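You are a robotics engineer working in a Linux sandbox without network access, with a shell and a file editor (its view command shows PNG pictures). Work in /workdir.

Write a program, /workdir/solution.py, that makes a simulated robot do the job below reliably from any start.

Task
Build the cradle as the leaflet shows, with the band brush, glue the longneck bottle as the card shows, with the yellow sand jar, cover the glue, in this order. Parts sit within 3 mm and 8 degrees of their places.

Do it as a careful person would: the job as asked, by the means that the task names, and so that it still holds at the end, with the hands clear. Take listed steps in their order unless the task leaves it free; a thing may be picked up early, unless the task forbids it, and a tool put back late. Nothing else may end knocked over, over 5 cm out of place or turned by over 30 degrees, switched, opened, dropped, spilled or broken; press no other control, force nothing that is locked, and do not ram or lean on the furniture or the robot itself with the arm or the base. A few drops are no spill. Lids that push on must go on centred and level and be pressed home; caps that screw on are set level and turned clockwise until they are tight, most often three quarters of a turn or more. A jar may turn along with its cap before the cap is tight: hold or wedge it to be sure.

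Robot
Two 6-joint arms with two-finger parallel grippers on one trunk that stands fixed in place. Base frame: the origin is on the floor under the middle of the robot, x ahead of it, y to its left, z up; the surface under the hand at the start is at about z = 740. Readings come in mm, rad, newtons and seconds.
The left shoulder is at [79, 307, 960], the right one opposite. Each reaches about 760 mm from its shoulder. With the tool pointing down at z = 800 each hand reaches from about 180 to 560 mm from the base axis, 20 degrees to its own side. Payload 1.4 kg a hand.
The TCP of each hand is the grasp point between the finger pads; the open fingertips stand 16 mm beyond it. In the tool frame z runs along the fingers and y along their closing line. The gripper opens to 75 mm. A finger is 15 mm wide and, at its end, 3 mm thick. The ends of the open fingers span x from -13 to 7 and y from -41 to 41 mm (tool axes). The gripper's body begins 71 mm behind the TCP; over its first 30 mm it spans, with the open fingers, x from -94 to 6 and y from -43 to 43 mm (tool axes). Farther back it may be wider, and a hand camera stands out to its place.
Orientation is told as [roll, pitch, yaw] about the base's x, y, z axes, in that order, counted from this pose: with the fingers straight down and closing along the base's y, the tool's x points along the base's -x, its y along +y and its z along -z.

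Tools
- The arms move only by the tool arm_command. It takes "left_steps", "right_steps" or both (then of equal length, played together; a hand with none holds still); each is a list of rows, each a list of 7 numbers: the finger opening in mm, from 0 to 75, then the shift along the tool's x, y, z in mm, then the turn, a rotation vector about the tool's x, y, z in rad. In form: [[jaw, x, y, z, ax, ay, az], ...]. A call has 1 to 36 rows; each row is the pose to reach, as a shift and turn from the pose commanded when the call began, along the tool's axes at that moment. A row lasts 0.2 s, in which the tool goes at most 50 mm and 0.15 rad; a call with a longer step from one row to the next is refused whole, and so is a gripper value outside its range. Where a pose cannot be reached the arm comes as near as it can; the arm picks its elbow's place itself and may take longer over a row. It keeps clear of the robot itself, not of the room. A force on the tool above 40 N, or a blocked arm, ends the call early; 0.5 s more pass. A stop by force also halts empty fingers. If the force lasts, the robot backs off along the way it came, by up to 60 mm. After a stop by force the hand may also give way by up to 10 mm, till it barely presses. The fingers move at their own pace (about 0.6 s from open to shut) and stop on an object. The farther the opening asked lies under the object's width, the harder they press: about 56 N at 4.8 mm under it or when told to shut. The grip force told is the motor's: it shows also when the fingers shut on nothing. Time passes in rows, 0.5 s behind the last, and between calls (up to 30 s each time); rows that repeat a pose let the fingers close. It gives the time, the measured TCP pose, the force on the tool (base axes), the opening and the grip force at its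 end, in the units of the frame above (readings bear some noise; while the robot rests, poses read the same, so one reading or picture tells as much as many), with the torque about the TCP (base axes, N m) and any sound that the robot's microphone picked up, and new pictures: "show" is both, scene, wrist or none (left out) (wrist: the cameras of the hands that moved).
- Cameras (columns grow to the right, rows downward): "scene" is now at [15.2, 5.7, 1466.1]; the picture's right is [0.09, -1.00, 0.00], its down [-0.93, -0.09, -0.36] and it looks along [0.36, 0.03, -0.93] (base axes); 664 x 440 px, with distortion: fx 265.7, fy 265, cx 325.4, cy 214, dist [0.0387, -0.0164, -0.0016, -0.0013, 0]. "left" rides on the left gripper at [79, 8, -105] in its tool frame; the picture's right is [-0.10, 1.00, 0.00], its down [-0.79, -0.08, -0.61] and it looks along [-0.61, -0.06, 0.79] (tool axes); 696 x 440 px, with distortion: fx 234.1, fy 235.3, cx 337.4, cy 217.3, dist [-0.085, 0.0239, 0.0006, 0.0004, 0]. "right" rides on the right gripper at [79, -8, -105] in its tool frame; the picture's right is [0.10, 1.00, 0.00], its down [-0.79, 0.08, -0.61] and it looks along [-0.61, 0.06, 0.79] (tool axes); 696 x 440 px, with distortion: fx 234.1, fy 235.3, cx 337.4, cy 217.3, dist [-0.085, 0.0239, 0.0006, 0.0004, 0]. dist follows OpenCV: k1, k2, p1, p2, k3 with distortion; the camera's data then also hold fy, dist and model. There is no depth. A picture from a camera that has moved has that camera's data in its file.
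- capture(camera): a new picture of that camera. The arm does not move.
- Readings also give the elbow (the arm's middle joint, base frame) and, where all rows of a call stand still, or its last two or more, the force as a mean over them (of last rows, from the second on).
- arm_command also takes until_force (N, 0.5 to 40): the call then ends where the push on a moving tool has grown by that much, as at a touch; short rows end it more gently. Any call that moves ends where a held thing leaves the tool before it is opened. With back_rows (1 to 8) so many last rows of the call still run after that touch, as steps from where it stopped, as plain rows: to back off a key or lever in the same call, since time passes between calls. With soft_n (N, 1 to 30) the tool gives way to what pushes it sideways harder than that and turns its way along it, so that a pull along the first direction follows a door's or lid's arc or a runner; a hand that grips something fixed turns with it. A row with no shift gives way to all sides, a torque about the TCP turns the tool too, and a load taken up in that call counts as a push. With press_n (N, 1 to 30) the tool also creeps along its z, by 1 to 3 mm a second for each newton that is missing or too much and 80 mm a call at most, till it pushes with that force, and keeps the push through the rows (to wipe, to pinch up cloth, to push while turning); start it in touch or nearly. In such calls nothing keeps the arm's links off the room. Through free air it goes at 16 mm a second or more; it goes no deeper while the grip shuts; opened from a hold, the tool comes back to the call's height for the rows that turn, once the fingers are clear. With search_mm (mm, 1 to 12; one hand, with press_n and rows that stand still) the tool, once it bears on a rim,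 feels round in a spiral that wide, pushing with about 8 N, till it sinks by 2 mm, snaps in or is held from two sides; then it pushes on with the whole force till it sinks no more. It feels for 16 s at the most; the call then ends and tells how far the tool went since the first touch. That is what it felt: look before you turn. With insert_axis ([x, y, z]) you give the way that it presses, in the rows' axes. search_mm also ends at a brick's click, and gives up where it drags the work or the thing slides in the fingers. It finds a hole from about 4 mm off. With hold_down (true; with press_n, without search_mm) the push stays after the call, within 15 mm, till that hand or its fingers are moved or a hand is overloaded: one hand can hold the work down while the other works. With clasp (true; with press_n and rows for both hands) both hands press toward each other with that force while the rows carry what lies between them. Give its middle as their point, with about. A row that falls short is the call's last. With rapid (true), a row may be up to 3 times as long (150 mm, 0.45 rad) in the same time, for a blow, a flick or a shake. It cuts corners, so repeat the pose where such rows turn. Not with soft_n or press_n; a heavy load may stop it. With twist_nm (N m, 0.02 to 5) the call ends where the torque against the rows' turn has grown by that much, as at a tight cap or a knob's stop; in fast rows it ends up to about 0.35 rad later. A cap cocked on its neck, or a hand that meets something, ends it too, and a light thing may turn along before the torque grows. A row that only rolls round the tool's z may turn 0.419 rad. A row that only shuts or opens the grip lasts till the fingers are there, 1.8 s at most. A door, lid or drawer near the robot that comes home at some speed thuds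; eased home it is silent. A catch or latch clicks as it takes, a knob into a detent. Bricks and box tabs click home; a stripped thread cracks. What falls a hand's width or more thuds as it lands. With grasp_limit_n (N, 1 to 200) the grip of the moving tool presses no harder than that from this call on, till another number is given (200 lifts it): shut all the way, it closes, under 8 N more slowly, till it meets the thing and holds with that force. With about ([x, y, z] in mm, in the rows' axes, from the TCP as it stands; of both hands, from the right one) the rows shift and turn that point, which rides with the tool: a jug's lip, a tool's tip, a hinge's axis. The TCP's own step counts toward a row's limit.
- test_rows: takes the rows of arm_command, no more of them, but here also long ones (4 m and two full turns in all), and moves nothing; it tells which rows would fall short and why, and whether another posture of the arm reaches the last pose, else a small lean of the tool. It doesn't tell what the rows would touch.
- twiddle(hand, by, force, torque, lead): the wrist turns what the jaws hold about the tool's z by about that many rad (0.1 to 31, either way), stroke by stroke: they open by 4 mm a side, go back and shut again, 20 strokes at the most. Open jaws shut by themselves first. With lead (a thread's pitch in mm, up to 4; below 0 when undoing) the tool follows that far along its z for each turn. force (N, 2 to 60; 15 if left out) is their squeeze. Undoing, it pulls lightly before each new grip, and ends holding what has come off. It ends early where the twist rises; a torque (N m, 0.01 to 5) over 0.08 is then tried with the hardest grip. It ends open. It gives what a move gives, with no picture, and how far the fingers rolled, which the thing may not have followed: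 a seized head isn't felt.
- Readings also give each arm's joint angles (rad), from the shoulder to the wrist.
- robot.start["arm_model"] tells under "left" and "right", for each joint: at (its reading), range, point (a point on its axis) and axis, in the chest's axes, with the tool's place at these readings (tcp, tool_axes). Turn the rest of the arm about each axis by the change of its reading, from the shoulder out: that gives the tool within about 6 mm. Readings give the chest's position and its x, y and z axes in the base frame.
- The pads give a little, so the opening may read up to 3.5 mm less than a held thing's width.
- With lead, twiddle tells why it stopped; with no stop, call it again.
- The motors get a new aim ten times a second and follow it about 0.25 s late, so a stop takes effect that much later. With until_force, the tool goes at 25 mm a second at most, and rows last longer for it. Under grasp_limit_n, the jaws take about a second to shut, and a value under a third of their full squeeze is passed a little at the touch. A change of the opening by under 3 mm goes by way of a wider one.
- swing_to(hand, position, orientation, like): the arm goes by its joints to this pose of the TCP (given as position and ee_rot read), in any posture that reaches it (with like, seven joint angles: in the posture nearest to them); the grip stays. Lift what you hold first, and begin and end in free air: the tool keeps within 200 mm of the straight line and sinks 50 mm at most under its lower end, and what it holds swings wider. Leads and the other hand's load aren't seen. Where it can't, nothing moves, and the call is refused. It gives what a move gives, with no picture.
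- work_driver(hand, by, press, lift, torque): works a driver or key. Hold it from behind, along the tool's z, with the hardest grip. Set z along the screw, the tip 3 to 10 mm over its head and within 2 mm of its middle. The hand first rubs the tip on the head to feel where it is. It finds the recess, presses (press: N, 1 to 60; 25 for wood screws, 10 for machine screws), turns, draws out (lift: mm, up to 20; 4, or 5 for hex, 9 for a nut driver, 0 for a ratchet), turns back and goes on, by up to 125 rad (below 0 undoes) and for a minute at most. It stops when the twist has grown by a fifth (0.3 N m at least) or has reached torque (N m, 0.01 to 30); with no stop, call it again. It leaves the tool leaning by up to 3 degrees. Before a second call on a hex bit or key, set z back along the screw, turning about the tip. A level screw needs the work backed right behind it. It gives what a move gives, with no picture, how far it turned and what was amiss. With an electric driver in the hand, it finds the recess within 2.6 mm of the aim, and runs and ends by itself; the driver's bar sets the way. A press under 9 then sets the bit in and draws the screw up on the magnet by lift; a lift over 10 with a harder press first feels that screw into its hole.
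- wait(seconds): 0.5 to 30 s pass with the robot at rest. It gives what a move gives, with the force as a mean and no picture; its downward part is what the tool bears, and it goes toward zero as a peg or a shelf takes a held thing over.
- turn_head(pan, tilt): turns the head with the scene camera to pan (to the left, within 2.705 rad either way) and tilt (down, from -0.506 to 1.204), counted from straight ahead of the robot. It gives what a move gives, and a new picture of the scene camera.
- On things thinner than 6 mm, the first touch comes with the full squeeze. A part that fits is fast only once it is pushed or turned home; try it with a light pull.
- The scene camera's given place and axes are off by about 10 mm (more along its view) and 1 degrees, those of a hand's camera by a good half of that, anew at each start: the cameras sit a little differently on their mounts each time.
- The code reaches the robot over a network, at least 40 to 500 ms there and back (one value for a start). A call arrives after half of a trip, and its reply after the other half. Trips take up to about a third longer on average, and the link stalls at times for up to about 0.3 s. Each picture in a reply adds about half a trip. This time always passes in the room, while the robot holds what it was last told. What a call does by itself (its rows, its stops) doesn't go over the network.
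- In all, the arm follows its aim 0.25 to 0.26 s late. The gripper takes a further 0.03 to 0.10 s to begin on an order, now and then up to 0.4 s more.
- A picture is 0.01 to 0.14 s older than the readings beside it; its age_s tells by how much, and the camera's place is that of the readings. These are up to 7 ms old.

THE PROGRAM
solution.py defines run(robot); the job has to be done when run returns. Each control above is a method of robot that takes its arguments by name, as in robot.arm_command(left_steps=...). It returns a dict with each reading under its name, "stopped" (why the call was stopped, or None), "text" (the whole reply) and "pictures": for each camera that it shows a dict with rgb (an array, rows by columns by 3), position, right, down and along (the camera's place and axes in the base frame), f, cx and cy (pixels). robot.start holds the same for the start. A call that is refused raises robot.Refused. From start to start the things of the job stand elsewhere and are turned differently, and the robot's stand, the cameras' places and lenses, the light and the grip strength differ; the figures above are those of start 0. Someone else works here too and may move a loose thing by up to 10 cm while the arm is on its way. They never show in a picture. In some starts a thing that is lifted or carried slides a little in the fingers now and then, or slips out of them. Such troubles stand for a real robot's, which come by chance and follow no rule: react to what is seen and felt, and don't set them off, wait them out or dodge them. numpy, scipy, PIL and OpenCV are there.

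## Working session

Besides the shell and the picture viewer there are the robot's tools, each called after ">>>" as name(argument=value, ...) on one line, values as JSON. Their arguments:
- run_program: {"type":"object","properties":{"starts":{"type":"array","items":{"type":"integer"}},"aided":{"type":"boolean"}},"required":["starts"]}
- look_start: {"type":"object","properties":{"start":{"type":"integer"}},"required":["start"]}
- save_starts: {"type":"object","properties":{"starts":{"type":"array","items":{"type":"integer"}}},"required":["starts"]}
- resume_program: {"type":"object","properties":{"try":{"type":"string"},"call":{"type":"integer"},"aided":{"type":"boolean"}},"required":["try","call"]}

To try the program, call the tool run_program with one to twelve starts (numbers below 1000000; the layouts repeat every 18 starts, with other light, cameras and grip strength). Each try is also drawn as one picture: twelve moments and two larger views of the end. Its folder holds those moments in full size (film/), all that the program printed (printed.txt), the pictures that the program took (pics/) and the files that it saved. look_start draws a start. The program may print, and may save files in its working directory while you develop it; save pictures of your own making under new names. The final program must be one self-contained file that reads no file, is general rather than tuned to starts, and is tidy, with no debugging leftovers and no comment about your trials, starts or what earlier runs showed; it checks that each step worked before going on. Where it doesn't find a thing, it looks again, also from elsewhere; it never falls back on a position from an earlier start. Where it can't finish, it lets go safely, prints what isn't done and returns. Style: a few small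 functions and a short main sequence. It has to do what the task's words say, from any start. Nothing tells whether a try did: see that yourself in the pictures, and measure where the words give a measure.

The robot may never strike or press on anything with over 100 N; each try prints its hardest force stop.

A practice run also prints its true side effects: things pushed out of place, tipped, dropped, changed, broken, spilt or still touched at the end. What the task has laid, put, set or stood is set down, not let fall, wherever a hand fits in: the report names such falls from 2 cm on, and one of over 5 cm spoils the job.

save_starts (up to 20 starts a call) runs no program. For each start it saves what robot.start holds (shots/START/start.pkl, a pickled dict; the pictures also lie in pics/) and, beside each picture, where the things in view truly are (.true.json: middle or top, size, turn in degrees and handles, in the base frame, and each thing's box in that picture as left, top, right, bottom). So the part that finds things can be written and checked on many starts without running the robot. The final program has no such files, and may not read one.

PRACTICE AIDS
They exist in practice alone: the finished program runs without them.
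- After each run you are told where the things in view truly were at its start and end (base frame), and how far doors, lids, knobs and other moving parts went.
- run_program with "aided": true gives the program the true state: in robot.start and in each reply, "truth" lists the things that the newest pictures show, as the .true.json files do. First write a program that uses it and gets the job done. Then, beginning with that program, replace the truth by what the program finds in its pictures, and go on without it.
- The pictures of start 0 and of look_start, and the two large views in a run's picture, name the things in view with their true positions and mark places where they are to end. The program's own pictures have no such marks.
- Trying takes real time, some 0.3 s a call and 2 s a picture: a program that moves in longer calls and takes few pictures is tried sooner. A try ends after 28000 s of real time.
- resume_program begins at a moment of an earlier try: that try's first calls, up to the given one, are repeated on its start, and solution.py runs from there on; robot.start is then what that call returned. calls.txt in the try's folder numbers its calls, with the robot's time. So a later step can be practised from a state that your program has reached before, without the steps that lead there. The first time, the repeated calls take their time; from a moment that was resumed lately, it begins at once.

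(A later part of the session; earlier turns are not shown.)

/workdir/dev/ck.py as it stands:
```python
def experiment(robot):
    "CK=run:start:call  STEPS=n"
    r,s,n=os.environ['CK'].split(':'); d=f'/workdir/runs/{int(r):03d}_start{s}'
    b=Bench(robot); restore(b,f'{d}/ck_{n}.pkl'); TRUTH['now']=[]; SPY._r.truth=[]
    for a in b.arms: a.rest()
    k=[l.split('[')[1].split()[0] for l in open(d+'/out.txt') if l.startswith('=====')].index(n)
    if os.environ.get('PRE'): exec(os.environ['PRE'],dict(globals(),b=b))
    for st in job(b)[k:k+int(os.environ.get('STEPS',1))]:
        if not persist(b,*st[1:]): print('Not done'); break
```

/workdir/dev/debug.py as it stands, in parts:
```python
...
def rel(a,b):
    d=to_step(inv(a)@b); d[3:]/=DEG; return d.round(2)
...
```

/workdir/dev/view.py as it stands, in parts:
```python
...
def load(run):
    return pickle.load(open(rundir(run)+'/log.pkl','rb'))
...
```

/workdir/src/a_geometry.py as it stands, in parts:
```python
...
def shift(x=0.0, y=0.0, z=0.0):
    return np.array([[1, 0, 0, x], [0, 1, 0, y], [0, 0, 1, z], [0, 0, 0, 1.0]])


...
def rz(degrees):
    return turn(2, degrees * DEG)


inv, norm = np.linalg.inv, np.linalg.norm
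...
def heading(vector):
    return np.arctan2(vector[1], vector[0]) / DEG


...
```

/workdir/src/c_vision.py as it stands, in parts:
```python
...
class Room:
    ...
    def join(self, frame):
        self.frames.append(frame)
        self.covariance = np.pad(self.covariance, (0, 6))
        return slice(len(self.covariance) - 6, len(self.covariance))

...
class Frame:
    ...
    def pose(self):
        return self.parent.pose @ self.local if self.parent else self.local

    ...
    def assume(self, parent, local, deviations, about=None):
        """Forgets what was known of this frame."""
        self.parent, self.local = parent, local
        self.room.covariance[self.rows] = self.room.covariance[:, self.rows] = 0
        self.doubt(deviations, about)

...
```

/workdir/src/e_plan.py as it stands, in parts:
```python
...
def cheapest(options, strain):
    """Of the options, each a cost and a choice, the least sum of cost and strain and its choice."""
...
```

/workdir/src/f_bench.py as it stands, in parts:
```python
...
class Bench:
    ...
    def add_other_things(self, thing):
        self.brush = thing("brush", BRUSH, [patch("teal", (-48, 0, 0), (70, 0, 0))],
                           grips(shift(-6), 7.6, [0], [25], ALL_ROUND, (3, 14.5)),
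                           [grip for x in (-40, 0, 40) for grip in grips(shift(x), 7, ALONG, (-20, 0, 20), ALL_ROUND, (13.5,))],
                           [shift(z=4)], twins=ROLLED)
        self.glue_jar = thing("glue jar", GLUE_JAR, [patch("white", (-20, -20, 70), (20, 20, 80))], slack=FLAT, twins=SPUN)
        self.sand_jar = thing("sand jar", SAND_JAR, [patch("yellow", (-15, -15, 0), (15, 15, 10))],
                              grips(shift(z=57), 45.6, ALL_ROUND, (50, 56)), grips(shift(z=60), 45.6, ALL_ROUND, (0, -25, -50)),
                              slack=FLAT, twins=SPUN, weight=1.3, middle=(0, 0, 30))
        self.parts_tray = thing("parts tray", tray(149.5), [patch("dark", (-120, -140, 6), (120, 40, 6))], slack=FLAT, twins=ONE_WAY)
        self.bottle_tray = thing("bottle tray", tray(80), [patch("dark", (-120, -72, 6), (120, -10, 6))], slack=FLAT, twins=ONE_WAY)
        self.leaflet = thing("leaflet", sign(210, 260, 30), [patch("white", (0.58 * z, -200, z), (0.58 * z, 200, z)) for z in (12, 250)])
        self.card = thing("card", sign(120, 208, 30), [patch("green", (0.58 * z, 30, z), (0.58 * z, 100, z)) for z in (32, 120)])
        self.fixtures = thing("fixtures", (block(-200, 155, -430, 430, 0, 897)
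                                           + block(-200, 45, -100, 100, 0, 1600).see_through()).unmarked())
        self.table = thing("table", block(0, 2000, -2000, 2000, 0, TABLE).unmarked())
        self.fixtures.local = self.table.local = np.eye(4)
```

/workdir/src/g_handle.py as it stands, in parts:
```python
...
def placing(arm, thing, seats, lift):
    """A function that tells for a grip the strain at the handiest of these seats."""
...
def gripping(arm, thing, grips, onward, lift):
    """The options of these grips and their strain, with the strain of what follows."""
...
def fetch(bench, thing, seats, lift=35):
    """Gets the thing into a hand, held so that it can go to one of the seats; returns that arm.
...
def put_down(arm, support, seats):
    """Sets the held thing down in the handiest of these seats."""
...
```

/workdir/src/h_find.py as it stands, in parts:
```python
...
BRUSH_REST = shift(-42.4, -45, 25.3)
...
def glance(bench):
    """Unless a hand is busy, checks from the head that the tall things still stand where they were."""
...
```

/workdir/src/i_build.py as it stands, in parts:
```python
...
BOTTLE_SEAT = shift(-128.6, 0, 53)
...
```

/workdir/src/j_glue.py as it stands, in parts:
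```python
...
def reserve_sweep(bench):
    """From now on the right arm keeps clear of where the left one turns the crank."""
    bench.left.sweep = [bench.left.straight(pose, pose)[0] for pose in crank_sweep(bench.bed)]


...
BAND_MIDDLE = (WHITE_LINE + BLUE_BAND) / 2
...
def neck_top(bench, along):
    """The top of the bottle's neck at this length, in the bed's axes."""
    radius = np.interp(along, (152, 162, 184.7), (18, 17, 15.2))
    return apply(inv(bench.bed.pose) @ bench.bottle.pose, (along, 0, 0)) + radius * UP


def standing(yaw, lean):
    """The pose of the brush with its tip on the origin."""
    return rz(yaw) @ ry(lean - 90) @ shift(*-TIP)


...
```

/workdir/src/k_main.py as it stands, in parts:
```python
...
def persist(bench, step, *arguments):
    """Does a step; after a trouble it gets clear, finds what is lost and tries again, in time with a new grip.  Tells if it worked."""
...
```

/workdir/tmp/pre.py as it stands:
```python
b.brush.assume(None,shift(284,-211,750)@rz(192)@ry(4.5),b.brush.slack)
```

```bash
cd /workdir; cat src/i_build.py; grep -n "STOP" src/b_shapes.py
```

```text
# ---------------------------------------------------------------- building the cradle

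ROLLER_WAY = [shift(z=27), shift(-4, 0, 27) @ ry(6), shift(-4, 0, 19) @ ry(6), shift(1, 0, 19) @ ry(6), shift(1, 0, 15), shift(z=13.5)]
BOTTLE_WAY = [shift(3, 0, 22), shift(1, 0, 14), shift(1, 0, 7)]
BOTTLE_SEAT = shift(-128.6, 0, 53)
CRANK_SEAT = shift(213.3)
CRANK_PLACE = BOTTLE_SEAT @ CRANK_SEAT
CRANK_PLAY = np.array([2, 0.4, 0.4, 0.2, 0.005, 0.005])
BOTTLE_HOLDS = [grip for x in (30, 45, 60, 75, 90) for lean in (15, 25, 35)
                for grip in grips(shift(x), 60, [0], [-lean], ALL_ROUND, cost=(x + 40 - 2 * lean) / 12)]


def cradle_parts(bench):
    """The leaflet's steps 2 to 6: each part, its seat in the bed, and how it goes in."""
    return [(bench.cheeks[0], shift(-117.6, 0, -10), sink, (0, 34.5, 0)),
            (bench.cheeks[1], shift(-24.6, 0, -10), sink, (0, 34.5, 0)),
            (bench.rollers[1], shift(-71.1, -24, 19.7), lay, ROLLER_WAY),
            (bench.rollers[0], shift(-71.1, 24, 19.7), lay, ROLLER_WAY),
            (bench.pan, shift(42.1, 0, -10), sink, (31, 52, 0)),
            (bench.stop, shift(-136.6, 0, -10), sink, (0, 15.5, 0)),
            (bench.fork, shift(89.1, 0, -10), sink, (0, 23.7, 0)),
            (bench.guard, shift(42.1, 62.1, -10) @ rz(90), sink, (0, 37, 0)),
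            (bench.bottle, BOTTLE_SEAT, lay, BOTTLE_WAY)]


def on_table(bed):
    return shift(*bed.place[:2], TABLE + 16) @ rz(heading(bed.pose[:, 0]))


def bed_way(bench, arm, goal):
    """Poses of the held bed from where it is to the goal, as low over the table as the other things allow."""
    bed, space = arm.held, Space(arm, [bench.fixtures])
    start, rim = np.r_[bed.place[:2], heading(bed.pose[:, 0])], BED.points[BED.points[:, 2] < -1]
    turns = wrapped(heading(goal[:, 0]) - start[2])
    for attempt in range(1200):
        lift = (4, 20, 36, 52)[attempt // 300]
        corners = np.linspace(start, np.r_[goal[:2, 3], start[2] + turns - attempt % 2 * np.copysign(360, turns)], 5)
        corners[1:-1] += (RANDOM.normal(size=3) + 0.5 * RANDOM.normal(size=(3, 3))) * (40, 20, 15) * min(1, attempt % 300 / 40)
        corners[1:-1, 0] = np.maximum(corners[1:-1, 0], min(start[0], 305))
        poses = [shift(x, y, TABLE + 16 + lift) @ rz(yaw) for x, y, yaw in resample(corners, range(5), np.linspace(0, 4, 41))]
        if all(arm.solve(pose @ inv(bed.local)) is not None and space.distances(apply(pose, rim)).min() > min(lift - 1, 8, step - 2)
               for step, pose in enumerate(poses[2:])):
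            print('   bed way', attempt)  # DEBUG
            return poses
    raise NoWay("no room to turn the bed")


def bed_stage(bench):
    """The pose nearest to its site that the bed can be brought to in one grip."""
    bed, free = bench.bed, Space(bench.left, [bench.bed, bench.table])
    turns = wrapped(heading(bed.pose[:, 0]) - heading(bench.site[:, 0]))
    goals = [(0, bench.site)] + [(10 + 10 * abs(share - 0.5) + np.hypot(x, y) / 20, shift(x, y) @ bench.site @ rz(share * turns))
                                 for share in np.arange(0.2, 0.85, 0.1) for x in (-30, 0, 30) for y in (-30, 0, 30)]

    def strain(goal):
        return min(cheapest(*gripping(arm, bed, bed.grips, placing(arm, bed, goal[None], 45), 45))[0] for arm in bench.arms)

    return easiest([goal for goal in goals if room_at(bench, free, bed, goal[1]) > 3], strain, "turn the bed")


def move_bed(bench, goal):
    bed = bench.bed
    arm = fetch(bench, bed, [goal], 45)
    try:
        arm.slide(*[pose @ inv(bed.local) for pose in bed_way(bench, arm, goal)], pace=0.5)
    finally:
        arm.press(on_table(bed) @ inv(bed.local), (0, 0, 0), -4 * UP)
        bed.assume(None, on_table(bed), spread(4, 0.05, 0.02, 2))
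        bed.lost = True
        let_go(arm)
    if not arm.look().fit(bed):
        raise lose(bed)
    bed.lost = False


def sink(arm, bed, seat, half):
    """Sets the held part's foot, of this half size, into its slot: one corner first, then along to the slot's end, then down."""
    thing = arm.held
    camera, grip = apply(inv(thing.pose), [arm.camera.place, arm.tool.place])
    way = np.sign(np.where(abs(grip) > 25, -grip, camera) * half)
    corner, axes = way * half, (bed.pose @ seat)[:3, :3]
    slopes = way * 5 / (2 * np.array(half) - 5) / DEG
    tilt = shift(*corner) @ rx(-slopes[1]) @ ry(slopes[0]) @ shift(*-corner)

    def goal(height, inset=0, tilt=tilt):
        return bed.pose @ seat @ shift(*(height * UP - inset * way)) @ tilt @ inv(thing.local)

    def press(pose, forces, point, height):
        for force, shake in zip(forces, (None, 4 * axes[:, 0], 4 * axes[:, 0])):
            arm.press(pose, apply(thing.local, (0, 0, 0)), axes @ force, shake)
            print('   press', height, apply(inv(bed.pose @ seat) @ thing.pose, point) - point, rel(bed.pose @ seat, thing.pose))  # DEBUG
            if apply(inv(bed.pose @ seat) @ thing.pose, point)[2] < height:
                break

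    arm.slide(goal(17, 5))
    measure(arm, bed)
    arm.trim(goal(14, 5), apply(thing.local, corner))
    print('   trim', rel(goal(14, 5) @ thing.local, thing.pose))  # DEBUG
    press(goal(4, 5), [-1.5 * UP] * 2, corner, 7)
    press(goal(3, -1), [push * way - 1.5 * UP for push in (1.5, 2.3, 3.3)], np.zeros(3), 3.2 + 2.3 * way @ way)
    press(goal(0, 0, np.eye(4)), [push * way - 2.5 * UP for push in (0.5, 0.5, 2)], np.zeros(3), 2)


def lay(arm, bed, seat, way):
    """Lays the held round thing into its bearings, by way of these offsets along the bed's axes."""
    thing, middle = arm.held, seat[:3, 3]

    def goal(offset=np.eye(4)):
        return bed.pose @ shift(*middle) @ offset @ shift(*-middle) @ seat @ inv(thing.local)

    arm.slide(goal(way[0]))
    measure(arm, bed)
    arm.trim(goal(way[0]))
    arm.slide(*map(goal, way[1:]), pace=0.06)
    arm.trim(goal(way[-1]))
    print('   trim', rel(goal(way[-1]) @ thing.local, thing.pose))  # DEBUG
    arm.slide(goal(shift(0, 2.5 * np.sign(middle[1]), way[-1][2, 3] / 2)), goal(), pace=0.05)
    miss = apply(bed.pose, middle) - thing.place
    if norm(miss) > 2.5:
        print('   miss', miss)  # DEBUG
        arm.press(goal(), (0, 0, 0), 1.5 * unit(miss))
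    print('   down', rel(goal() @ thing.local, thing.pose))  # DEBUG


def sits(thing, seat, within):
    """Whether the thing's axis, or else its lower part, is this close to its seat."""
    points = thing.solid.points * ((1, 0, 0) if len(thing.twins) > 2 else (1, 1, 0.4))
    return norm(apply(thing.pose, points) - apply(seat, points), axis=1).mean() < within


def leans(thing, seat):
    top = thing.solid.points[:, 2].max() * UP
    return norm((apply(thing.pose, top) - apply(seat, top))[:2]) > 1.8


def is_seen_seated(arm, bed, thing, seat):
    pictures = [arm.other.look(), arm.look()]
    thing.assume(bed, seat, spread(0.5, 0.3, 1, 0.5))
    refit(bed, pictures, spread(3, 0.1, 0.1, 1))
    return refit(thing, pictures, spread(3, 5, 4, 3), bed) and sits(thing, bed.pose @ seat, 3)


def set_part(bench, thing, seat, put, how):
    """Puts a part into its seat in the bed and checks that it sits, in doubt from a second side."""
    bed, lift = bench.bed, 55 if thing is bench.bottle else 38
    glance(bench)
    seats = seat @ thing.twins
    arm = fetch(bench, thing, bed.pose @ seats, lift)
    seat = bring(arm, bed, seats, shift(4, 0, lift))
    measure(arm, bed)
    put(arm, bed, seat, how)
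    if not sits(thing, bed.pose @ seat, 6):
        raise Trouble(f"the {thing.name} did not go home")
    release(arm, bed)
    if not is_seen_seated(arm, bed, thing, seat):
        print('   doubt', rel(bed.pose @ seat, thing.pose))  # DEBUG
        face(arm, thing)
        if not is_seen_seated(arm, bed, thing, seat):
            raise lose(thing)
    print('   sits', rel(bed.pose @ seat, thing.pose))  # DEBUG
    if put is sink and leans(thing, bed.pose @ seat):
        raise Trouble(f"the {thing.name} leans in its slot")


def press_crank(arm, bottle, seat):
    """Pushes the held crank into the bottle, which the other hand holds against it; tells if it clicked and stayed."""
    crank, holder, axis = arm.held, arm.other, bottle.pose[:3, 0]
    tip, sounds = crank.local[:3, 3], ""

    def goal(out):
        return bottle.pose @ shift(out) @ seat @ inv(crank.local)

    arm.slide(goal(17), pace=0.06)
    arm.trim(goal(17), tip, axis, 0.5)
    print('   trim', rel(bottle.pose @ seat, crank.pose))  # DEBUG
    arm.slide(goal(4), pace=0.05)
    print('   in', rel(bottle.pose @ seat, crank.pose))  # DEBUG
    home, hold = arm.straight(goal(0), goal(0))[-1:] * 3, [holder.angles] * 3
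    for force in np.arange(2, 13, 1.5):
        if (inv(bottle.pose @ seat) @ crank.pose)[0, 3] > 14 - force:
            break
        reply = arm.send(arm.steps(home, (tip, -force * axis)), holder.steps(hold, ((0, 0, 0), min(force, 8) * axis - 3 * UP)))
        print('   push', force, rel(bottle.pose @ seat, crank.pose))  # DEBUG
        sounds += reply.get("heard") or ""
        if "snap" in sounds or reply["stopped"]:
            break
    sounds += arm.send(arm.steps([arm.angles] * 3), holder.steps([holder.angles] * 3)).get("heard") or ""
    return sounds.rfind("snap") > sounds.rfind("pop")


def plug_in(bench):
    """Brings the crank to the bottle's mouth and presses it in till it clicks."""
    bed, bottle, crank, seats = bench.bed, bench.bottle, bench.crank, CRANK_SEAT @ ROLLED
    glance(bench)
    arm = fetch(bench, crank, bottle.pose @ seats)
    seat = bring(arm, bottle, seats, shift(35))
    measure(arm, bed)
    arm.slide(bottle.pose @ shift(24) @ seat @ inv(crank.local))
    measure(arm, bed)
    grasp(arm.other, bottle, BOTTLE_HOLDS)
    for _ in range(3):
        measure(arm, bottle)
        if press_crank(arm, bottle, seat):
            break
        arm.slide(bottle.pose @ shift(24) @ seat @ inv(crank.local))
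    else:
        raise Trouble("the crank did not click")
    crank.assume(bed, CRANK_PLACE @ rx(roll_of(inv(bed.pose) @ crank.pose)), CRANK_PLAY)
    let_go(arm)
    let_go(arm.other)
    if not refit(crank, [arm.look()], 2 * CRANK_PLAY):
        raise lose(crank)


def set_crank(bench):
    bed, crank = bench.bed, bench.crank

    def place():
        return CRANK_PLACE @ rx(roll_of(inv(bed.pose) @ crank.pose))

    if bench.left.held or not sits(crank, bed.pose @ place(), 7):
        plug_in(bench)
    if not sits(crank, bed.pose @ place(), 7):
        raise lose(crank)
    crank.assume(bed, place(), CRANK_PLAY)
    bench.bottle.assume(crank, inv(CRANK_SEAT), spread(0.5, 0.3, 0.2, 0.2))
11:STOP = (plate([(15.5, 0), (15.5, 11), (23.7, 11), (23.7, 73.8), (13.9, 85.7)], 8.7)
```

```bash
cd /workdir/dev; cat > stoplean.py <<'E'
from lib import *
for d in sorted(glob.glob('/workdir/runs/034_*'))+glob.glob('/workdir/runs/035_*'):
    L=pickle.load(open(d+'/log.pkl','rb')); o=[]; last=None; T={}
    for i,x in enumerate(L):
        seen={t['name']:t for t in x.get('truth') or []}; T.update(seen)
        if not {'end stop','longneck bottle'}<=set(seen) or not {'cradle bed','neck fork'}<=set(T): continue
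        B=np.array(T['cradle bed']['centre']); u=np.array(T['neck fork']['centre'])-B; u[2]=0
        if abs(norm(u)-89.1)>4: continue
        u/=norm(u); s=(np.array(T['end stop']['centre'])-B)@u+136.6; b=(np.array(T['longneck bottle']['centre'])-B)@u+14.6
        if abs(b)>12 or abs(T['longneck bottle']['centre'][2]-809)>3: continue
        if last is None or abs(s-last[0])>1.3 or abs(b-last[1])>1.8: o.append(f"{i}:{s:.1f}/{b:.1f}"); last=(s,b)
    print(d[-3:],' '.join(o)[:230])
E
python3 stoplean.py
```

```text
198 351:0.4/0.7 371:0.4/-1.5 390:-1.0/-2.9 453:0.4/-2.0 491:0.4/0.2 579:0.4/-2.0 675:-0.5/-0.1 767:-0.5/-2.0 772:-0.5/-0.1
201 381:0.4/1.6 395:0.4/-0.7 424:-0.1/-2.9 483:0.4/-0.7
203 337:0.1/4.6 358:0.1/2.4 380:0.1/0.2 411:0.1/-2.0 436:-1.5/-3.4 505:-2.9/-4.8 521:-0.7/-2.6 558:0.1/-0.4 634:-0.7/-2.6 635:0.1/-0.4 772:0.1/1.8 782:0.1/-0.4
205 334:1.0/0.3 346:1.0/-1.5 354:-0.4/-1.9 367:-1.3/-3.8 384:-2.6/-5.1 483:-2.6/-2.9 493:-0.4/-1.9 661:0.5/-0.1
206 377:0.1/-0.2 387:0.1/-2.4 396:-1.2/-3.8 427:-3.5/-5.5 520:-2.1/-3.8 523:0.1/-2.4 532:-1.2/-2.9 549:0.1/-2.4 580:-1.2/-2.4 694:-0.8/-0.2
207 424:-0.8/-0.1 426:-0.8/2.4 427:-0.8/-0.2 449:-0.8/-2.9 473:-1.7/-5.1 506:-3.0/-5.1 555:-3.0/-2.9 566:0.5/-1.0 736:0.1/1.2
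208 340:0.1/-0.2 354:0.1/-2.4 361:-1.2/-2.9 370:-2.1/-5.1 381:-3.5/-5.1 477:-3.5/-2.9 488:0.1/-1.5 654:0.1/0.7
209 350:0.6/2.1 351:0.6/-0.2 365:0.1/-2.4 375:-1.6/-3.8 393:-3.0/-4.6 451:-3.0/-1.5 461:0.6/-1.5 488:-0.8/-2.4 537:-0.3/-0.2 567:-0.3/-2.4 630:-0.3/-0.2
210 384:0.5/0.3 393:0.5/-2.0 398:-0.8/-2.0 416:-1.7/-4.2 456:-3.0/-5.5 490:-3.0/-2.4 500:0.5/-1.9 526:-0.8/-1.9 527:0.5/-1.0 528:-0.8/-2.4 529:0.5/-1.0 709:0.5/1.2
212 335:0.5/1.2 351:0.5/-1.0 375:-0.8/-3.3 462:0.5/-1.5 666:0.5/0.3
214 402:0.4/5.7 407:0.4/3.5 419:0.4/1.6 443:-0.5/-2.9 452:-1.8/-3.4 474:-3.2/-5.1
215 323:0.4/1.6 335:0.4/-0.7 353:-1.0/-2.0 371:-1.0/-4.3 382:-2.4/-4.3 463:-2.4/-2.0 471:-0.1/-2.6 507:0.4/-0.4 651:0.4/1.6
209 0:-3.0/-4.6 12:-3.0/-1.5
```

```bash
cd /workdir; grep -n -A22 "^def cheapest" src/e_plan.py; sed -i 's/grips(shift(x), 7, ALONG, (-20, 0, 20), ALL_ROUND, (13.5,))\]/grips(shift(x), 7, ALONG, (-20, 0, 20), ALL_ROUND, (13.5,), cost=99)]/' src/f_bench.py; grep -n "13.5" src/f_bench.py; cat dev/fakeall.sh; nproc; dev/build.sh debug dev/ck.py; time CK=34:214:508 STEPS=0 PRE="exec(open('/workdir/tmp/pre.py').read()); persist(b,glue_band)" timeout 200 python3 dev/fake.py 0 2>&1 | grep -E "Trouble|grip |aside|=====|END|Error" | cut -c1-160 | head -20
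```

```text
134:def cheapest(options, strain):
135-    """Of the options, each a cost and a choice, the least sum of cost and strain and its choice."""
136-    least, best = np.inf, None
137-    for cost, choice in sorted(options, key=lambda option: option[0]):
138-        if cost + 1 < least and (total := cost + strain(choice)) < least:
139-            least, best = total, choice
140-    return least, best
141-
142-
143-def easiest(options, strain, what):
144-    least, best = cheapest(options, strain)
145-    if best is None:
146-        raise NoWay(f"found no way to {what}")
147-    print('  easiest', what, round(least, 2))  # DEBUG
148-    return best
149-
150-
151-def face(arm, thing, side=UP, distance=210):
152-    """Brings the hand's camera to where it sees the thing, as nearly as may be along the line `side`."""
153-    corners = apply(thing.pose, thing.solid.points)
154-    middle, triangles = (corners.min(0) + corners.max(0)) / 2, thing.room.triangles(but=(thing, arm.tool))
155-    space, options = Space(arm, opening=75, elbow_room=65), []
156-    aims = [aim @ DOWN @ shift(*-EYE) for aim in (ry(14), ry(28), rz(35) @ ry(14), rz(-35) @ ry(14), rx(22) @ ry(14), rx(-22) @ ry(14))]
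107:                           [grip for x in (-40, 0, 40) for grip in grips(shift(x), 7, ALONG, (-20, 0, 20), ALL_ROUND, (13.5,), cost=99)],
#!/bin/bash
cd /workdir; export OMP_NUM_THREADS=1 OPENBLAS_NUM_THREADS=1
echo "$@" | tr ' ' '\n' | xargs -P2 -I{} sh -c 'timeout 270 python3 dev/fake.py {} > tmp/f{}.txt 2>&1'
for n in "$@"; do echo "#$n" $(grep -h '   site\|^Trouble\|Not done\|Error\|^END' tmp/f$n.txt | cut -c1-70 | uniq -c | sed 's/^ *1 //' | head -7 | tr '\n' '|'); done
2
2347 solution.py
===== glue_band  [2 t=2] cpu 1 wall 0.0
  easiest grip the brush 102.96
   grip left brush 7 [-40.    -4.62  12.69] [-0.    0.34 -0.94] [ 1. -0. -0.]
  easiest put the brush aside 43.63
   aside brush [ 285.41 -211.17  788.37] [500.  60. 744.] -90.00000000000001 29.37848894
Trouble: the brush had to be laid down for a better grip
  easiest grip the brush 103.71
   grip left brush 7 [-40.    -4.62  12.69] [ 0.    0.34 -0.94] [-1.  0. -0.]
  easiest grip the brush 5.67
   grip right brush 7.6 [-4.73  0.93 -2.55] [-0.42 -0.31  0.85] [-0.91  0.14 -0.4 ]
  easiest grip the brush 100.74
   grip right brush 7 [ 40.     4.62 -12.69] [-0.   -0.34  0.94] [1. 0. 0.]
  easiest put the brush aside 21.68
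   aside brush [ 364.94 -204.21  799.21] [ 290. -330.  744.] -90.00000000000001 65.493773799
Trouble: the brush had to be laid down for a better grip
  easiest grip the brush 13.06
   grip right brush 7.6 [  0.13   4.49 -12.35] [-0.42 -0.31  0.85] [-0.91  0.14 -0.4 ]
  easiest grip the brush 100.74
   grip right brush 7 [-40.     4.62 -12.69] [-0.   -0.34  0.94] [1. 0. 0.]
  easiest put the brush aside 21.35
real	2m48.403s
user	2m41.544s
sys	0m0.088s
```

```bash
cd /workdir; cat > tmp/pre2.py <<'E'
b.brush.assume(b.bottle_tray,BRUSH_REST,b.brush.slack); b.brush.lost=False
reserve_sweep(b)
top = shift(*neck_top(b, BAND_MIDDLE))
seats = b.bed.pose @ [top @ standing(yaw, lean) for yaw in range(-50, -19, 10) for lean in (15, 22)]
print('R brush', b.brush.place, heading(b.brush.pose[:,0]), 'bed', b.bed.place, heading(b.bed.pose[:,0]), 'jars', b.sand_jar.place, b.glue_jar.place)
print('R grip only', cheapest(*gripping(b.right,b.brush,b.brush.grips,any_way,35))[0])
print('R onward', cheapest(*gripping(b.right,b.brush,b.brush.grips,placing(b.right,b.brush,np.array(seats),35),35))[0])
E
(CK=34:214:508 STEPS=0 PRE="exec(open('/workdir/tmp/pre2.py').read(),{**globals(),'b':b})" timeout 60 python3 dev/fake.py 0 2>&1 | grep -E "^R |Error" | cut -c1-260 | head -20); ls runs/034_start214/ck_*
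```

```text
R brush [ 364.86 -204.3   765.27] -90.39136785752518 bed [317.81  23.94 755.92] 57.69798594536429 jars [ 269.47 -172.66  740.  ] [ 215.52 -304.43  740.  ]
R grip only 2.9270842143732505
R onward 3.92708425893
runs/034_start214/ck_0.pkl
runs/034_start214/ck_105.pkl
runs/034_start214/ck_134.pkl
runs/034_start214/ck_167.pkl
runs/034_start214/ck_197.pkl
runs/034_start214/ck_229.pkl
runs/034_start214/ck_256.pkl
runs/034_start214/ck_27.pkl
runs/034_start214/ck_309.pkl
runs/034_start214/ck_341.pkl
runs/034_start214/ck_448.pkl
runs/034_start214/ck_49.pkl
runs/034_start214/ck_506.pkl
runs/034_start214/ck_508.pkl
```

```bash
cd /workdir; grep -n -A16 "^def glance" src/h_find.py; grep -n -A22 "^def park" src/e_plan.py; cat dev/ck.py; cat dev/fake.py | head -70
```

```text
206:def glance(bench):
207-    """Unless a hand is busy, checks from the head that the tall things still stand where they were."""
208-    if bench.left.held or bench.right.held:
209-        return
210-    park(*bench.arms)
211-    picture = look_round(bench, 0)
212-    picture.fit(*bench.bed.with_load(), bench.parts_tray, bench.bottle_tray)
213-    for thing in (bench.leaflet, bench.card):
214-        refit(thing, [picture], 3 * FLAT)
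215-    for jar in (bench.glue_jar, bench.sand_jar):
216-        if not jar.parent and picture.colour_share(jar.patches[0][0], apply(jar.pose, jar.patches[0][1])) < 0.3:
217-            find(bench, jar)
124:def park(*arms):
125-    """Takes the arms out of the way; one that is hemmed in lets the other go first."""
126-    for arm in arms[:-1]:
127-        with contextlib.suppress(NoWay):
128-            park(arm)
129-    for arm in arms[::-1]:
130-        if norm(arm.tool.place - PARKED[arm.name][:3, 3]) > 25:
131-            travel(arm, PARKED[arm.name])
132-
133-
134-def cheapest(options, strain):
135-    """Of the options, each a cost and a choice, the least sum of cost and strain and its choice."""
136-    least, best = np.inf, None
137-    for cost, choice in sorted(options, key=lambda option: option[0]):
138-        if cost + 1 < least and (total := cost + strain(choice)) < least:
139-            least, best = total, choice
140-    return least, best
141-
142-
143-def easiest(options, strain, what):
144-    least, best = cheapest(options, strain)
145-    if best is None:
146-        raise NoWay(f"found no way to {what}")
def experiment(robot):
    "CK=run:start:call  STEPS=n"
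    r,s,n=os.environ['CK'].split(':'); d=f'/workdir/runs/{int(r):03d}_start{s}'
    b=Bench(robot); restore(b,f'{d}/ck_{n}.pkl'); TRUTH['now']=[]; SPY._r.truth=[]
    for a in b.arms: a.rest()
    k=[l.split('[')[1].split()[0] for l in open(d+'/out.txt') if l.startswith('=====')].index(n)
    if os.environ.get('PRE'): exec(os.environ['PRE'],dict(globals(),b=b))
    for st in job(b)[k:k+int(os.environ.get('STEPS',1))]:
        if not persist(b,*st[1:]): print('Not done'); break
"""kinematic stand-in: python3 dev/fake.py layouts..."""
import sys,json,pickle,os
src=open('/workdir/solution.py').read(); os.makedirs('/workdir/tmp/fake',exist_ok=True); os.chdir('/workdir/tmp/fake')
exec(src)
class Fake:
    Refused=RuntimeError
    def __init__(s,n):
        s.start=pickle.load(open(f'/workdir/shots/{n}/start.pkl','rb')); s.pics=s.start['pictures']; s.t=0
        T=json.load(open(f'/workdir/tmp/true{n}.json'))
        if n==15: T.append(dict(name='bottle and brush tray',centre=[569,-419,761],yaw=-91))
        s.truth=s.start['truth']=T; s.cmd={}; s.m={}; s.w={}
        for h,side in(('left',1),('right',-1)):
            q=s.start[h+'_joint angles']; s.cmd[h]=np.array([-side*q[0],q[1],q[3]-np.pi/2,q[4]-np.pi/2,side*(q[5]-np.pi/2),side*q[6]]); s.m[h]=s.cmd[h].copy(); s.w[h]=75
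    def reply(s):
        r=dict(stopped=None,text='',pictures=s.pics,time_s=s.t,truth=s.truth)
        for h,side in(('left',1),('right',-1)):
            a=s.m[h]; r[h+'_joint angles']=[-side*a[0],a[1],0,a[2]+np.pi/2,a[3]+np.pi/2,side*a[4]+np.pi/2,side*a[5]]; r[h+'_gripper_width']=s.w[h]; r[h+'_wrist_force']=[0,0,0]
        return r
    def arm_command(s,**k):
        for h in('left','right'):
            rows=k.get(h+'_steps')
            if not rows: continue
            arm=getattr(BENCH,h); assert len(rows)<=36; O=P=chain(s.cmd[h])[-1]
            for row in rows:
                Q=O@from_step(row[1:]); d=to_step(inv(P)@Q); assert norm(d[:3])<=50 and norm(d[3:])<=.15,d; P=Q
                s.cmd[h]=unchain(Q); c=s.cmd[h]-arm.give(s.cmd[h],None); s.m[h]=np.clip(s.m[h],c-FRICTION[0],c+FRICTION[1])
            assert 0<=row[0]<=75
            if row[0]>0: s.w[h]=row[0]
            elif 'grasp_limit_n' in k:
                near=sorted((norm((t.pose@g.pose-arm.tool.pose)*(5,5,5,1)),g.width) for t in BENCH.room.frames if getattr(t,'grips',None) and norm(t.place-arm.tool.place)<150 for g in [*t.grips,*t.spare])
                s.w[h]=60 if arm.other.held is BENCH.crank and norm(arm.tool.place-BENCH.bottle.place)<100 else near[0][1] if near and near[0][0]<6 else 0
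            n=len(rows)
        s.t+=.2*n+.75
        return s.reply()
    def swing_to(s,hand,position,orientation):
        P=shift(*position); P[:3,:3]=Rotation.from_euler('xyz',orientation).as_matrix(); s.cmd[hand]=unchain(shift(-60,-300 if hand=='left' else 300,-900)@P@DOWN); s.t+=1; return s.reply()
    def turn_head(s,**k): return s.reply()
    capture=wait=turn_head
_bi=Bench.__init__
def bi(self,robot): globals()['BENCH']=self; _bi(self,robot)
Bench.__init__=bi
def pinit(self,camera,data):
    self.camera,self.room,self.rgb=camera,camera.room,data['rgb']; self.focus=np.array([data['f']]*2); self.centre=np.array([data['cx'],data['cy']]); self.lens=np.array(data['dist']); self.size=np.array(self.rgb.shape[1::-1])
Picture.__init__=pinit; Picture.fit=lambda *a,**k:1.0
FAKE=True
if os.path.exists('/workdir/dev/fake_more.py'): exec(open('/workdir/dev/fake_more.py').read())
for n in sys.argv[1:]:
    print('######## layout',n); LOG.clear(); run(Fake(int(n)))
```

```bash
cd /workdir; cat >> tmp/pre2.py <<'E'
rests = BRUSH_REST @ b.brush.twins
glance(b)
put_down(fetch(b, b.brush, b.bottle_tray.pose @ rests), b.bottle_tray, rests)
print('R after', rel(b.bottle_tray.pose@BRUSH_REST, b.brush.pose))
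print('R grip only', cheapest(*gripping(b.right,b.brush,b.brush.grips,any_way,35))[0])
print('R onward', cheapest(*gripping(b.right,b.brush,b.brush.grips,placing(b.right,b.brush,np.array(seats),35),35))[0])
E
(CK=34:214:508 STEPS=0 PRE="exec(open('/workdir/tmp/pre2.py').read(),{**globals(),'b':b})" timeout 60 python3 dev/fake.py 0 2>&1 | grep -E "^R |Error" | cut -c1-260 | head -20) & SKIP=short timeout 70 dev/fakeall.sh 16; wait
```

```text
#16 KeyError: 'CK'|END calls 0 t 0.0 cpu 1 wall 0|
R brush [ 364.86 -204.3   765.27] -90.39136785752518 bed [317.81  23.94 755.92] 57.69798594536429 jars [ 269.47 -172.66  740.  ] [ 215.52 -304.43  740.  ]
R grip only 2.9270842143732505
R onward 3.92708425893
R after [ 0.01  0.5  -0.63  0.09 -0.   -0.  ]
R grip only 3.169238694593218
R onward 4.169238739149967
```

```bash
cd /workdir; cat > tmp/pre3.py <<'E'
b.brush.assume(None,shift(290,-330,744)@rz(-90),b.brush.slack); b.brush.lost=False
glance(b); reserve_sweep(b)
top = shift(*neck_top(b, BAND_MIDDLE))
seats = b.bed.pose @ [top @ standing(yaw, lean) for yaw in range(-50, -19, 10) for lean in (15, 22)]
rests = BRUSH_REST @ b.brush.twins
put_down(fetch(b, b.brush, b.bottle_tray.pose @ rests), b.bottle_tray, rests)
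print('R after', rel(b.bottle_tray.pose@BRUSH_REST, b.brush.pose), b.right.held)
print('R grip only', cheapest(*gripping(b.right,b.brush,b.brush.grips,any_way,35))[0])
print('R onward', cheapest(*gripping(b.right,b.brush,b.brush.grips,placing(b.right,b.brush,np.array(seats),35),35))[0])
print('R bottle', rel(b.bed.pose@BOTTLE_SEAT,b.bottle.pose))
E
(CK=34:214:508 STEPS=0 PRE="exec(open('/workdir/tmp/pre3.py').read(),{**globals(),'b':b})" timeout 60 python3 dev/fake.py 0 2>&1 | grep -E "^R |Error|Trouble" | cut -c1-260 | head -20); cat dev/fake_more.py | head -30
```

```text
R after [-0.13  0.27 -0.88  0.03 -0.01  0.  ] None
R grip only 3.252408821447526
R onward 4.252408866004275
R bottle [ -0.     0.     0.   100.32   0.    -0.  ]
_restore=restore
def restore(b,path):
    _restore(b,path); F=SPY._r
    for a in (b.left,b.right): F.cmd[a.name]=a.aim.copy(); F.m[a.name]=a.joints.readings.copy()
_give=Arm.give
Arm.give=lambda self,angles,push:_give(self,angles,None)
_ac=Fake.arm_command
def ac(s,**k):
    r=_ac(s,**k)
    if k.get('left_steps') and k.get('right_steps') and BENCH.left.held is BENCH.crank: r['heard']='snap'
    return r
Fake.arm_command=ac
_sip=sand_in_pan
def sand_in_pan(p,pan): _sip(p,pan); return float(BENCH.tilt>113)

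EXTRA=json.load(open('/workdir/tmp/extra.json'))
_fi=Fake.__init__
def fi(s,n): _fi(s,n); globals()['X']=EXTRA[str(n)]
Fake.__init__=fi
def see_table(b,p): b.table_corners=np.array(X['table']); b.fixtures.solid+=block(-200,2000,b.table_corners[1,1],2000,0,2000).unmarked()
def likely_poses(b,p,th,*a):
    if th.name in X: x,y,yaw=X[th.name]; return [shift(x,y,TABLE)@rz(yaw)]
    t={t['name']:t for t in TRUTH['now']}[NAMES[th.name]]; P=shift(*t['centre'])@rz(t['yaw'])
    return [P@rz(-90 if th is b.crank else 0)@shift(*-np.array(CENTRE[th.name]))]
def spot(b,p,th): return True
Picture.colour_share=lambda *a:1.0
Picture.weakest_half=1
SKIP=os.environ.get('SKIP','').split(',')
if 'parts' in SKIP:
    def set_part(b,th,seat,*a): th.assume(b.bed,seat,np.zeros(6))
```

```bash
cd /workdir; cat > tmp/pre3.py <<'E'
b.brush.assume(None,shift(290,-330,744)@rz(-90),b.brush.slack)
G=persist.__globals__
_pu=G['pick_up']
def pu(bench,thing,plans,lift):
    print('R', thing.name, thing.place, [round(cheapest(*gripping(p[0], thing, *p[1:], lift))[0],1) for _,p in plans[:1]], cheapest(*gripping(b.right,thing,thing.grips,any_way,35))[0], b.left.tool.place, b.bed.place, b.bottle.place, flush=True)
    G['NN']=G.get('NN',0)+1
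    if G['NN']==2: raise SystemExit
    return _pu(bench,thing,plans,lift)
G['pick_up']=pu
persist(b,glue_band)
E
(CK=34:214:508 STEPS=0 PRE="exec(open('/workdir/tmp/pre3.py').read(),{**globals(),'b':b})" timeout 60 python3 dev/fake.py 0 2>&1 | cut -c1-260 | head -20)
```

```text
######## layout 0
threads [{}, 1, 2, 2]
===== glue_band  [2 t=2] cpu 1 wall 0.0
R brush [ 290. -330.  744.] [np.float64(14.7)] 13.44676376961526 [228.1  390.73 974.59] [317.81  23.94 755.92] [249.16 -84.75 809.06]
  easiest grip the brush 14.65
  easiest come near the brush -31.91
   moved brush 0
   grip right brush 7.6 [ 0.13  0.   13.14] [-0.42  0.   -0.91] [-0.91  0.    0.42]
   short [ 0.13  0.3  -0.57]
   short [ 0.13  0.3  -0.57]
  easiest put the brush down 13.87
R brush [ 365.13 -204.17  764.39] [np.float64(4.3)] 3.252408821447526 [228.1  390.73 974.59] [317.81  23.94 755.92] [249.16 -84.75 809.06]
END calls 20 t 32.849999999999994 cpu 3 wall 0
```

```bash
cd /workdir; sed -n 1,140p src/d_arm.py
```

```text
# ---------------------------------------------------------------- the arms

LINKS = [shift(*link) for link in ((0, 0, 60), (20, 0, 0), (0, 0, 264), (245, 0, 60), (0, 0, -74), (0, 0, 0))]
AXES = (2, 1, 1, 1, 0, 2)
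DOWN = ry(180)
UP = np.array([0, 0, 1.0])
WRIST = np.arange(6) > 2
FLANGE = shift(-44, 0, -166.3) @ DOWN
LOWEST = np.array([-2.5, -1.536, -1.15, -3.107, -1.536, -2.059])
HIGHEST = np.array([2.5, 2.059, 1.483, -0.035, 1.536, 2.059])
BACKLASH = np.array([4.7, 1.3, 1.3, 1.3, 1.3, 1.3]) / 1000
FRICTION = np.array([(4.3, 21, 12, 14, 15, 13), (4, 28, 20, 14, 15, 13)]) / 1000
STIFFNESS = np.array([80, 80, 80, 10, 10, 10]) * 1000.0
CAMERA_MOUNTS = {"left": (79, 8, -105, -0.497, -0.5475, 1.602), "right": (79, -8, -105, -0.5335, -0.4837, 1.4157)}
PASSING_ERROR = spread(0.9, 0.8, 0.15, 0.15)


def chain(angles):
    """The poses of the six joints and of the tool, from the arm's foot."""
    poses = [np.eye(4)]
    for link, axis, angle in zip(LINKS, AXES, angles):
        poses.append(poses[-1] @ link @ turn(axis, angle))
    return np.array(poses[1:] + [poses[-1] @ FLANGE])


def unchain(pose):
    """The joint angles that give the tool this pose, or None if it is too far."""
    wrist = inv(LINKS[0]) @ pose @ inv(FLANGE)
    swing = np.arctan2(wrist[1, 3], wrist[0, 3])
    wrist = turn(2, -swing) @ wrist
    pitch = np.arctan2(wrist[0, 2], wrist[2, 2])
    x, z = wrist[0, 3] - 20 + 74 * np.sin(pitch), wrist[2, 3] + 74 * np.cos(pitch)
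    upper, fore = 264, np.hypot(245, 60)
    cosine = (x * x + z * z - upper ** 2 - fore ** 2) / (2 * upper * fore)
    if abs(cosine) > 1:
        return None
    bend = np.arccos(cosine)
    shoulder, elbow = np.arctan2(x, z) - np.arctan2(fore * np.sin(bend), upper + fore * cosine), bend - np.arctan2(245, 60)
    return np.array([swing, shoulder, elbow, pitch - shoulder - elbow,
                     -np.arcsin(np.clip(wrist[1, 2], -1, 1)), np.arctan2(wrist[1, 0], wrist[1, 1])])


def rows_needed(way):
    """How many rows each step between these joint angles takes at full speed."""
    poses = np.array([chain(angles)[-1] for angles in way])
    turns = np.arccos(np.clip(((poses[1:, :3, :3] * poses[:-1, :3, :3]).sum((1, 2)) - 1) / 2, -1, 1))
    return np.max([norm(np.diff(poses[:, :3, 3], axis=0), axis=1) / 48, turns / 0.145,
                   abs(np.diff(way, axis=0)).max(1) / 0.25], 0) + 1e-9


def resample(way, marks, wanted):
    return np.array([np.interp(wanted, marks, joint) for joint in np.transpose(way)]).T


def paced(way, pace):
    """The way's joint angles row by row, easing in and out."""
    marks = np.r_[0, rows_needed(way).cumsum()]
    row = np.arange(int(marks[-1] / pace + min(3.0, 1 + 3 * marks[-1] / pace)))
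    steps = np.minimum(1, np.minimum(0.5 * (row + 1), 0.33 * (row[::-1] + 1)))
    return resample(way, marks, marks[-1] * steps.cumsum() / steps.sum())


class Joints(Frame):
    """The end of an arm; its `local` holds the errors of the joints' readings."""

    readings = np.zeros(6)

    @property
    def pose(self):
        return self.parent.pose @ chain(self.readings + self.local)[-1]

    def correct(self, change):
        self.local = self.local + change

    def own_twists(self, angles=None):
        poses = self.parent.pose @ chain(self.readings + self.local if angles is None else angles)
        axes = poses[range(6), :3, AXES]
        return np.c_[np.cross(poses[:6, :3, 3], axes), axes].T


class Arm:
    """Moves to true poses: it allows for the errors of the readings, for backlash, friction and load.

    Its `haven` is the pose in free air from which its present work began, its `sweep` the postures kept free for it.
    """

    def __init__(self, robot, room, name, side):
        self.robot, self.name, self.side = robot, name, side
        self.foot, self.joints = Frame(room, "foot"), Joints(room, "joints")
        self.tool, self.camera = Frame(room, "gripper"), Camera(room, "camera")
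        self.foot.assume(None, shift(60, 300 * side, 900) @ turn(1, -0.018), (10, 3, 4, 0.004, 0.007, 0.002))
        self.joints.assume(self.foot, np.array([0, 0, 0.01, 0, 0, 0]), (0.008, 0.008, 0.01, 0.05, 0.03, 0.04))
        self.tool.assume(self.joints, np.eye(4), PASSING_ERROR)
        self.camera.assume(self.tool, from_step(CAMERA_MOUNTS[name]), spread(3, 7, 0.5, 0.5))
        self.friction, self.held, self.haven, self.sweep = FRICTION.copy(), None, None, []
        self.note(robot.start, None)
        self.aim, self.jaw = self.motors, 75

    @property
    def angles(self):
        return self.joints.readings + self.joints.local

    def note(self, reply, rests):
        """Takes in the readings; `rests` are the joints' readings where each last turned back."""
        q, side = reply[self.name + "_joint angles"], self.side
        self.motors = np.array([-side * q[0], q[1], q[3] - np.pi / 2, q[4] - np.pi / 2, side * (q[5] - np.pi / 2), side * q[6]])
        readings = self.motors if rests is None else np.clip(rests, self.motors - BACKLASH, self.motors + BACKLASH)
        self.tool.fade(np.exp(-0.08 - norm(readings - self.joints.readings) / 0.3), PASSING_ERROR)
        self.joints.readings, self.reply = readings, reply
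        self.opening = reply[self.name + "_gripper_width"]
        self.tool.solid = gripper(self.opening)

    def solve(self, pose, margin=0.04):
        """The true joint angles for a pose of the tool, or None if it is out of reach."""
        angles = unchain(inv(self.foot.pose) @ pose @ inv(self.tool.local))
        return angles if angles is not None and self.leeway(angles) > margin else None

    def leeway(self, angles):
        motors = angles - self.joints.local
        return min((motors - LOWEST).min(), (HIGHEST - motors).min())

    def give(self, angles, push):
        """How far the joints yield to the held thing's weight and to a push (a point of the tool and a force)."""
        loads = [push] if push else []
        if self.held:
            loads.append((apply(self.held.local, self.held.middle), (0, 0, self.held.weight)))
        twists, pose = self.joints.own_twists(angles), self.foot.pose @ chain(angles)[-1]
        return sum((np.r_[force, np.cross(apply(pose, point), force)] for point, force in loads), np.zeros(6)) @ twists / STIFFNESS

    def steps(self, way, push=None):
        """The rows that lead the joints along a way of true angles."""
        at, self.rests, self.sense, aims = self.joints.readings, self.joints.readings, np.zeros(6), [self.aim]
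        for angles, ahead in zip(way, np.r_[way[1:], way[-1:]]):
            wanted = angles - self.joints.local + 0.6 * (ahead - angles) * WRIST
            moves = abs(wanted - at) > (0.001, 0.0015, 0.0015, 0.0005, 0.0005, 0.002)
            sense = np.where(moves, np.sign(wanted - at), self.sense)
            self.rests, self.sense, at = np.where(sense != self.sense, at, self.rests), sense, np.where(moves, wanted, at)
            friction = np.where(sense > 0, *self.friction)
            friction[1] += 6.5e-5 * (norm(chain(angles)[4, :2, 3]) - 400)
```

```bash
cd /workdir; sed -n 140,240p src/d_arm.py; sed -n 150,205p src/h_find.py
```

```text
            friction[1] += 6.5e-5 * (norm(chain(angles)[4, :2, 3]) - 400)
            self.wanted = at + sense * BACKLASH
            aims.append(self.wanted + sense * friction + self.give(angles, push))
        marks = np.r_[0, np.ceil(rows_needed(aims)).cumsum()]
        return np.clip(resample(aims, marks, np.arange(marks[-1]) + 1), LOWEST + 0.005, HIGHEST - 0.005)

    def rows(self, aims):
        origin = inv(chain(self.aim)[-1])
        return [[float(self.jaw), *to_step(origin @ chain(aim)[-1]).tolist()] for aim in aims]

    def send(self, aims, beside=None, **options):
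        """Plays the motors' aims, and beside them those for the other arm."""
        plans = {self: aims} if beside is None else {self: aims, self.other: beside}
        rows = np.arange(max(map(len, plans.values())))
        for part in np.split(rows, rows[36::36]):
            parts = {arm: np.take(plan, part, 0, mode="clip") for arm, plan in plans.items()}
            reply = self.robot.arm_command(**{arm.name + "_steps": arm.rows(parts[arm]) for arm in plans}, **options)
            for arm in plans:
                arm.aim = parts[arm][-1]
                arm.note(reply, arm.rests)
            if reply["stopped"] or "out of reach" in reply["text"]:
                for arm in plans:
                    arm.regain()
                break
        for arm in plans:
            arm.rests = arm.joints.readings
        return reply

    def regain(self):
        """After a call that ended by itself, aims the motors at where they stand."""
        self.aim = np.clip(self.motors, LOWEST + 0.005, HIGHEST - 0.005)
        pose = shift(60, 300 * self.side, 900) @ chain(self.aim)[-1] @ DOWN
        angles = Rotation.from_matrix(pose[:3, :3]).as_euler("xyz")
        with contextlib.suppress(self.robot.Refused):
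            self.note(self.robot.swing_to(hand=self.name, position=pose[:3, 3].tolist(), orientation=angles.tolist()), self.rests)

    def follow(self, way, pace=0.8):
        """Moves through free air, and learns the friction from how far the joints fall short."""
        reply = self.send(self.steps(paced([self.angles, *way], pace)))
        if reply["stopped"] or abs(self.wanted - self.motors).max() > 0.1:
            raise Trouble(reply["stopped"] or f"the {self.name} arm fell short")
        short = np.clip(self.sense * (self.wanted - self.motors), -0.005, 0.005)
        self.friction = np.clip(self.friction + 0.2 * short * [self.sense > 0, self.sense < 0], 0.5 * FRICTION, 1.5 * FRICTION)

    def straight(self, start, goal, margin=0.01):
        step = to_step(inv(start) @ goal)
        shares = np.linspace(0, 1, int(norm(step[:3]) / 10 + norm(step[3:]) / 0.08) + 2)[1:]
        way = [self.solve(start @ from_step(step * share), margin) for share in shares]
        if any(angles is None for angles in way):
            raise NoWay(f"a place is out of the {self.name} arm's reach")
        return way

    def slide(self, *goals, pace=0.25, margin=0.01):
        """Moves the tool in straight lines."""
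        poses = [self.tool.pose, *goals]
        self.follow(sum((self.straight(a, b, margin) for a, b in zip(poses, goals)), []), pace)

    def slopes(self, point):
        """How each joint moves a point of the tool and turns the tool."""
        twists = self.joints.own_twists()
        return np.r_[twists[:3] + np.cross(twists[3:].T, apply(self.tool.pose, point)).T, twists[3:]]

    def trim(self, goal, point=(0, 0, 0), loose=UP, within=0.6):
        """Brings a point of the tool close to its place (less so along `loose`), with the wrist alone where that will do."""
        weight = np.diag([1.0, 1, 1, 12, 12, 45]) - 0.75 * np.pad(np.outer(loose, loose), (0, 3))
        for _ in range(3):
            pose, slopes = self.tool.pose, weight @ self.slopes(point) * WRIST
            miss = weight @ np.r_[apply(goal, point) - apply(pose, point), to_step(goal @ inv(pose))[3:]]
            change = np.linalg.pinv(slopes) @ miss
            if norm(miss - slopes @ change) > 1.3 * within:
                self.slide(goal)
            elif norm(slopes @ change) > within:
                self.follow([self.angles + change])
            else:
                return

    def press(self, goal, point, force, shake=None, pace=0.06):
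        """Moves into touch and pushes with a force; then the wrist may shake the point to and fro."""
        way = paced([self.angles, *self.straight(self.tool.pose, goal)], pace)
        if shake is not None:
            phase = np.linspace(0, 5 * np.pi, 16)
            moves = np.c_[np.outer(np.sin(phase), shake[:2]), 0.015 * np.sin(0.8 * phase)] * np.linspace(0.3, 1, 16)[:, None]
            way = np.r_[way, way[-1] + moves @ np.linalg.pinv(self.slopes(point)[[0, 1, 5]] * WRIST).T]
        reply = self.send(self.steps(way, (point, force)))
        self.tool.doubt(spread(1.5, 1, 0.3, 0.3))
        return reply

    def rest(self, rows=1, **options):
        self.rests = self.joints.readings
        return self.send([self.aim] * rows, **options)

    def grip(self, opening, **options):
        self.jaw = opening
        self.rest(**options)

    def look(self):
        return Picture(self.camera, self.rest(show="wrist")["pictures"][self.name])

    for pan in (0, 0.6, -0.6):
        park(*bench.arms)
        yield look_round(bench, pan)
    for (x, y, lean), arm in itertools.product(((250, 400, 0), (290, 130, 0), (430, 300, 15)), bench.arms):
        park(arm.other)
        travel(arm, shift(x, y * arm.side, 975) @ ry(-lean) @ DOWN)
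        yield arm.look()


def find(bench, thing):
    """Looks for a lost thing where it was and then all over the table, until a close look shows it."""
    guesses = (pose for picture in overviews(bench) for pose in likely_poses(bench, picture, thing, bench.table_corners, 60)[:2])
    searched = [NOWHERE[:3, 3]]
    for pose in itertools.chain([thing.pose], guesses):
        if (norm(pose[:3, 3] - searched, axis=1) < 40).sum() < 2:
            searched.append(pose[:3, 3])
            thing.assume(None, pose, thing.slack)
            with contextlib.suppress(NoWay):
                if look_closely(bench, thing):
                    thing.lost = False
                    return
    raise Trouble(f"the {thing.name} is not to be found")


def pack_trays(bench):
    """Expects each part in the rests that its tray has for it."""
    for part, rest in zip((*bench.cheeks, bench.stop, bench.fork, bench.guard, *bench.rollers),
                          (shift(-95, 75, 6), shift(-40, 75, 6), shift(15, 75, 6), shift(75, 75, 6),
                           shift(-62, -2, 6) @ rz(90), shift(-62, -105, 22), shift(-62, -50, 22))):
        part.assume(bench.parts_tray, rest, spread(0.5, 0.2, 0.5, 0.5))
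    bench.bottle.assume(bench.bottle_tray, shift(-116, 28, 39), spread(0.7, 0.3, 0.3, 0.3))
    bench.brush.assume(bench.bottle_tray, BRUSH_REST, spread(0.7, 0.3, 0.7, 0.3))


def survey(bench):
    """Finds all things roughly from the head, and then each of them closely."""
    park(*bench.arms)
    for arm in bench.arms:
        arm.look().fit(arm.tool)
    picture = look_round(bench, 0)
    see_table(bench, picture)
    pack_trays(bench)
    things = bench.bed, bench.parts_tray, bench.bottle_tray, bench.glue_jar, bench.sand_jar, bench.crank, bench.pan
    for thing in (bench.leaflet, bench.card, *things):
        thing.assume(None, [*likely_poses(bench, picture, thing, bench.table_corners, 30), NOWHERE][0], 2 * FLAT)
        if thing not in things and agreement(picture, thing) < thing.sure:
            thing.local = NOWHERE
    find(bench, bench.bed)
    for arm in bench.arms:
        park(arm.other)
        face(arm, bench.bed, unit(np.array([-1, arm.side, 1.5])), 260)
        arm.look().fit(bench.bed)
    for thing in things[1:]:
        find(bench, thing)
```

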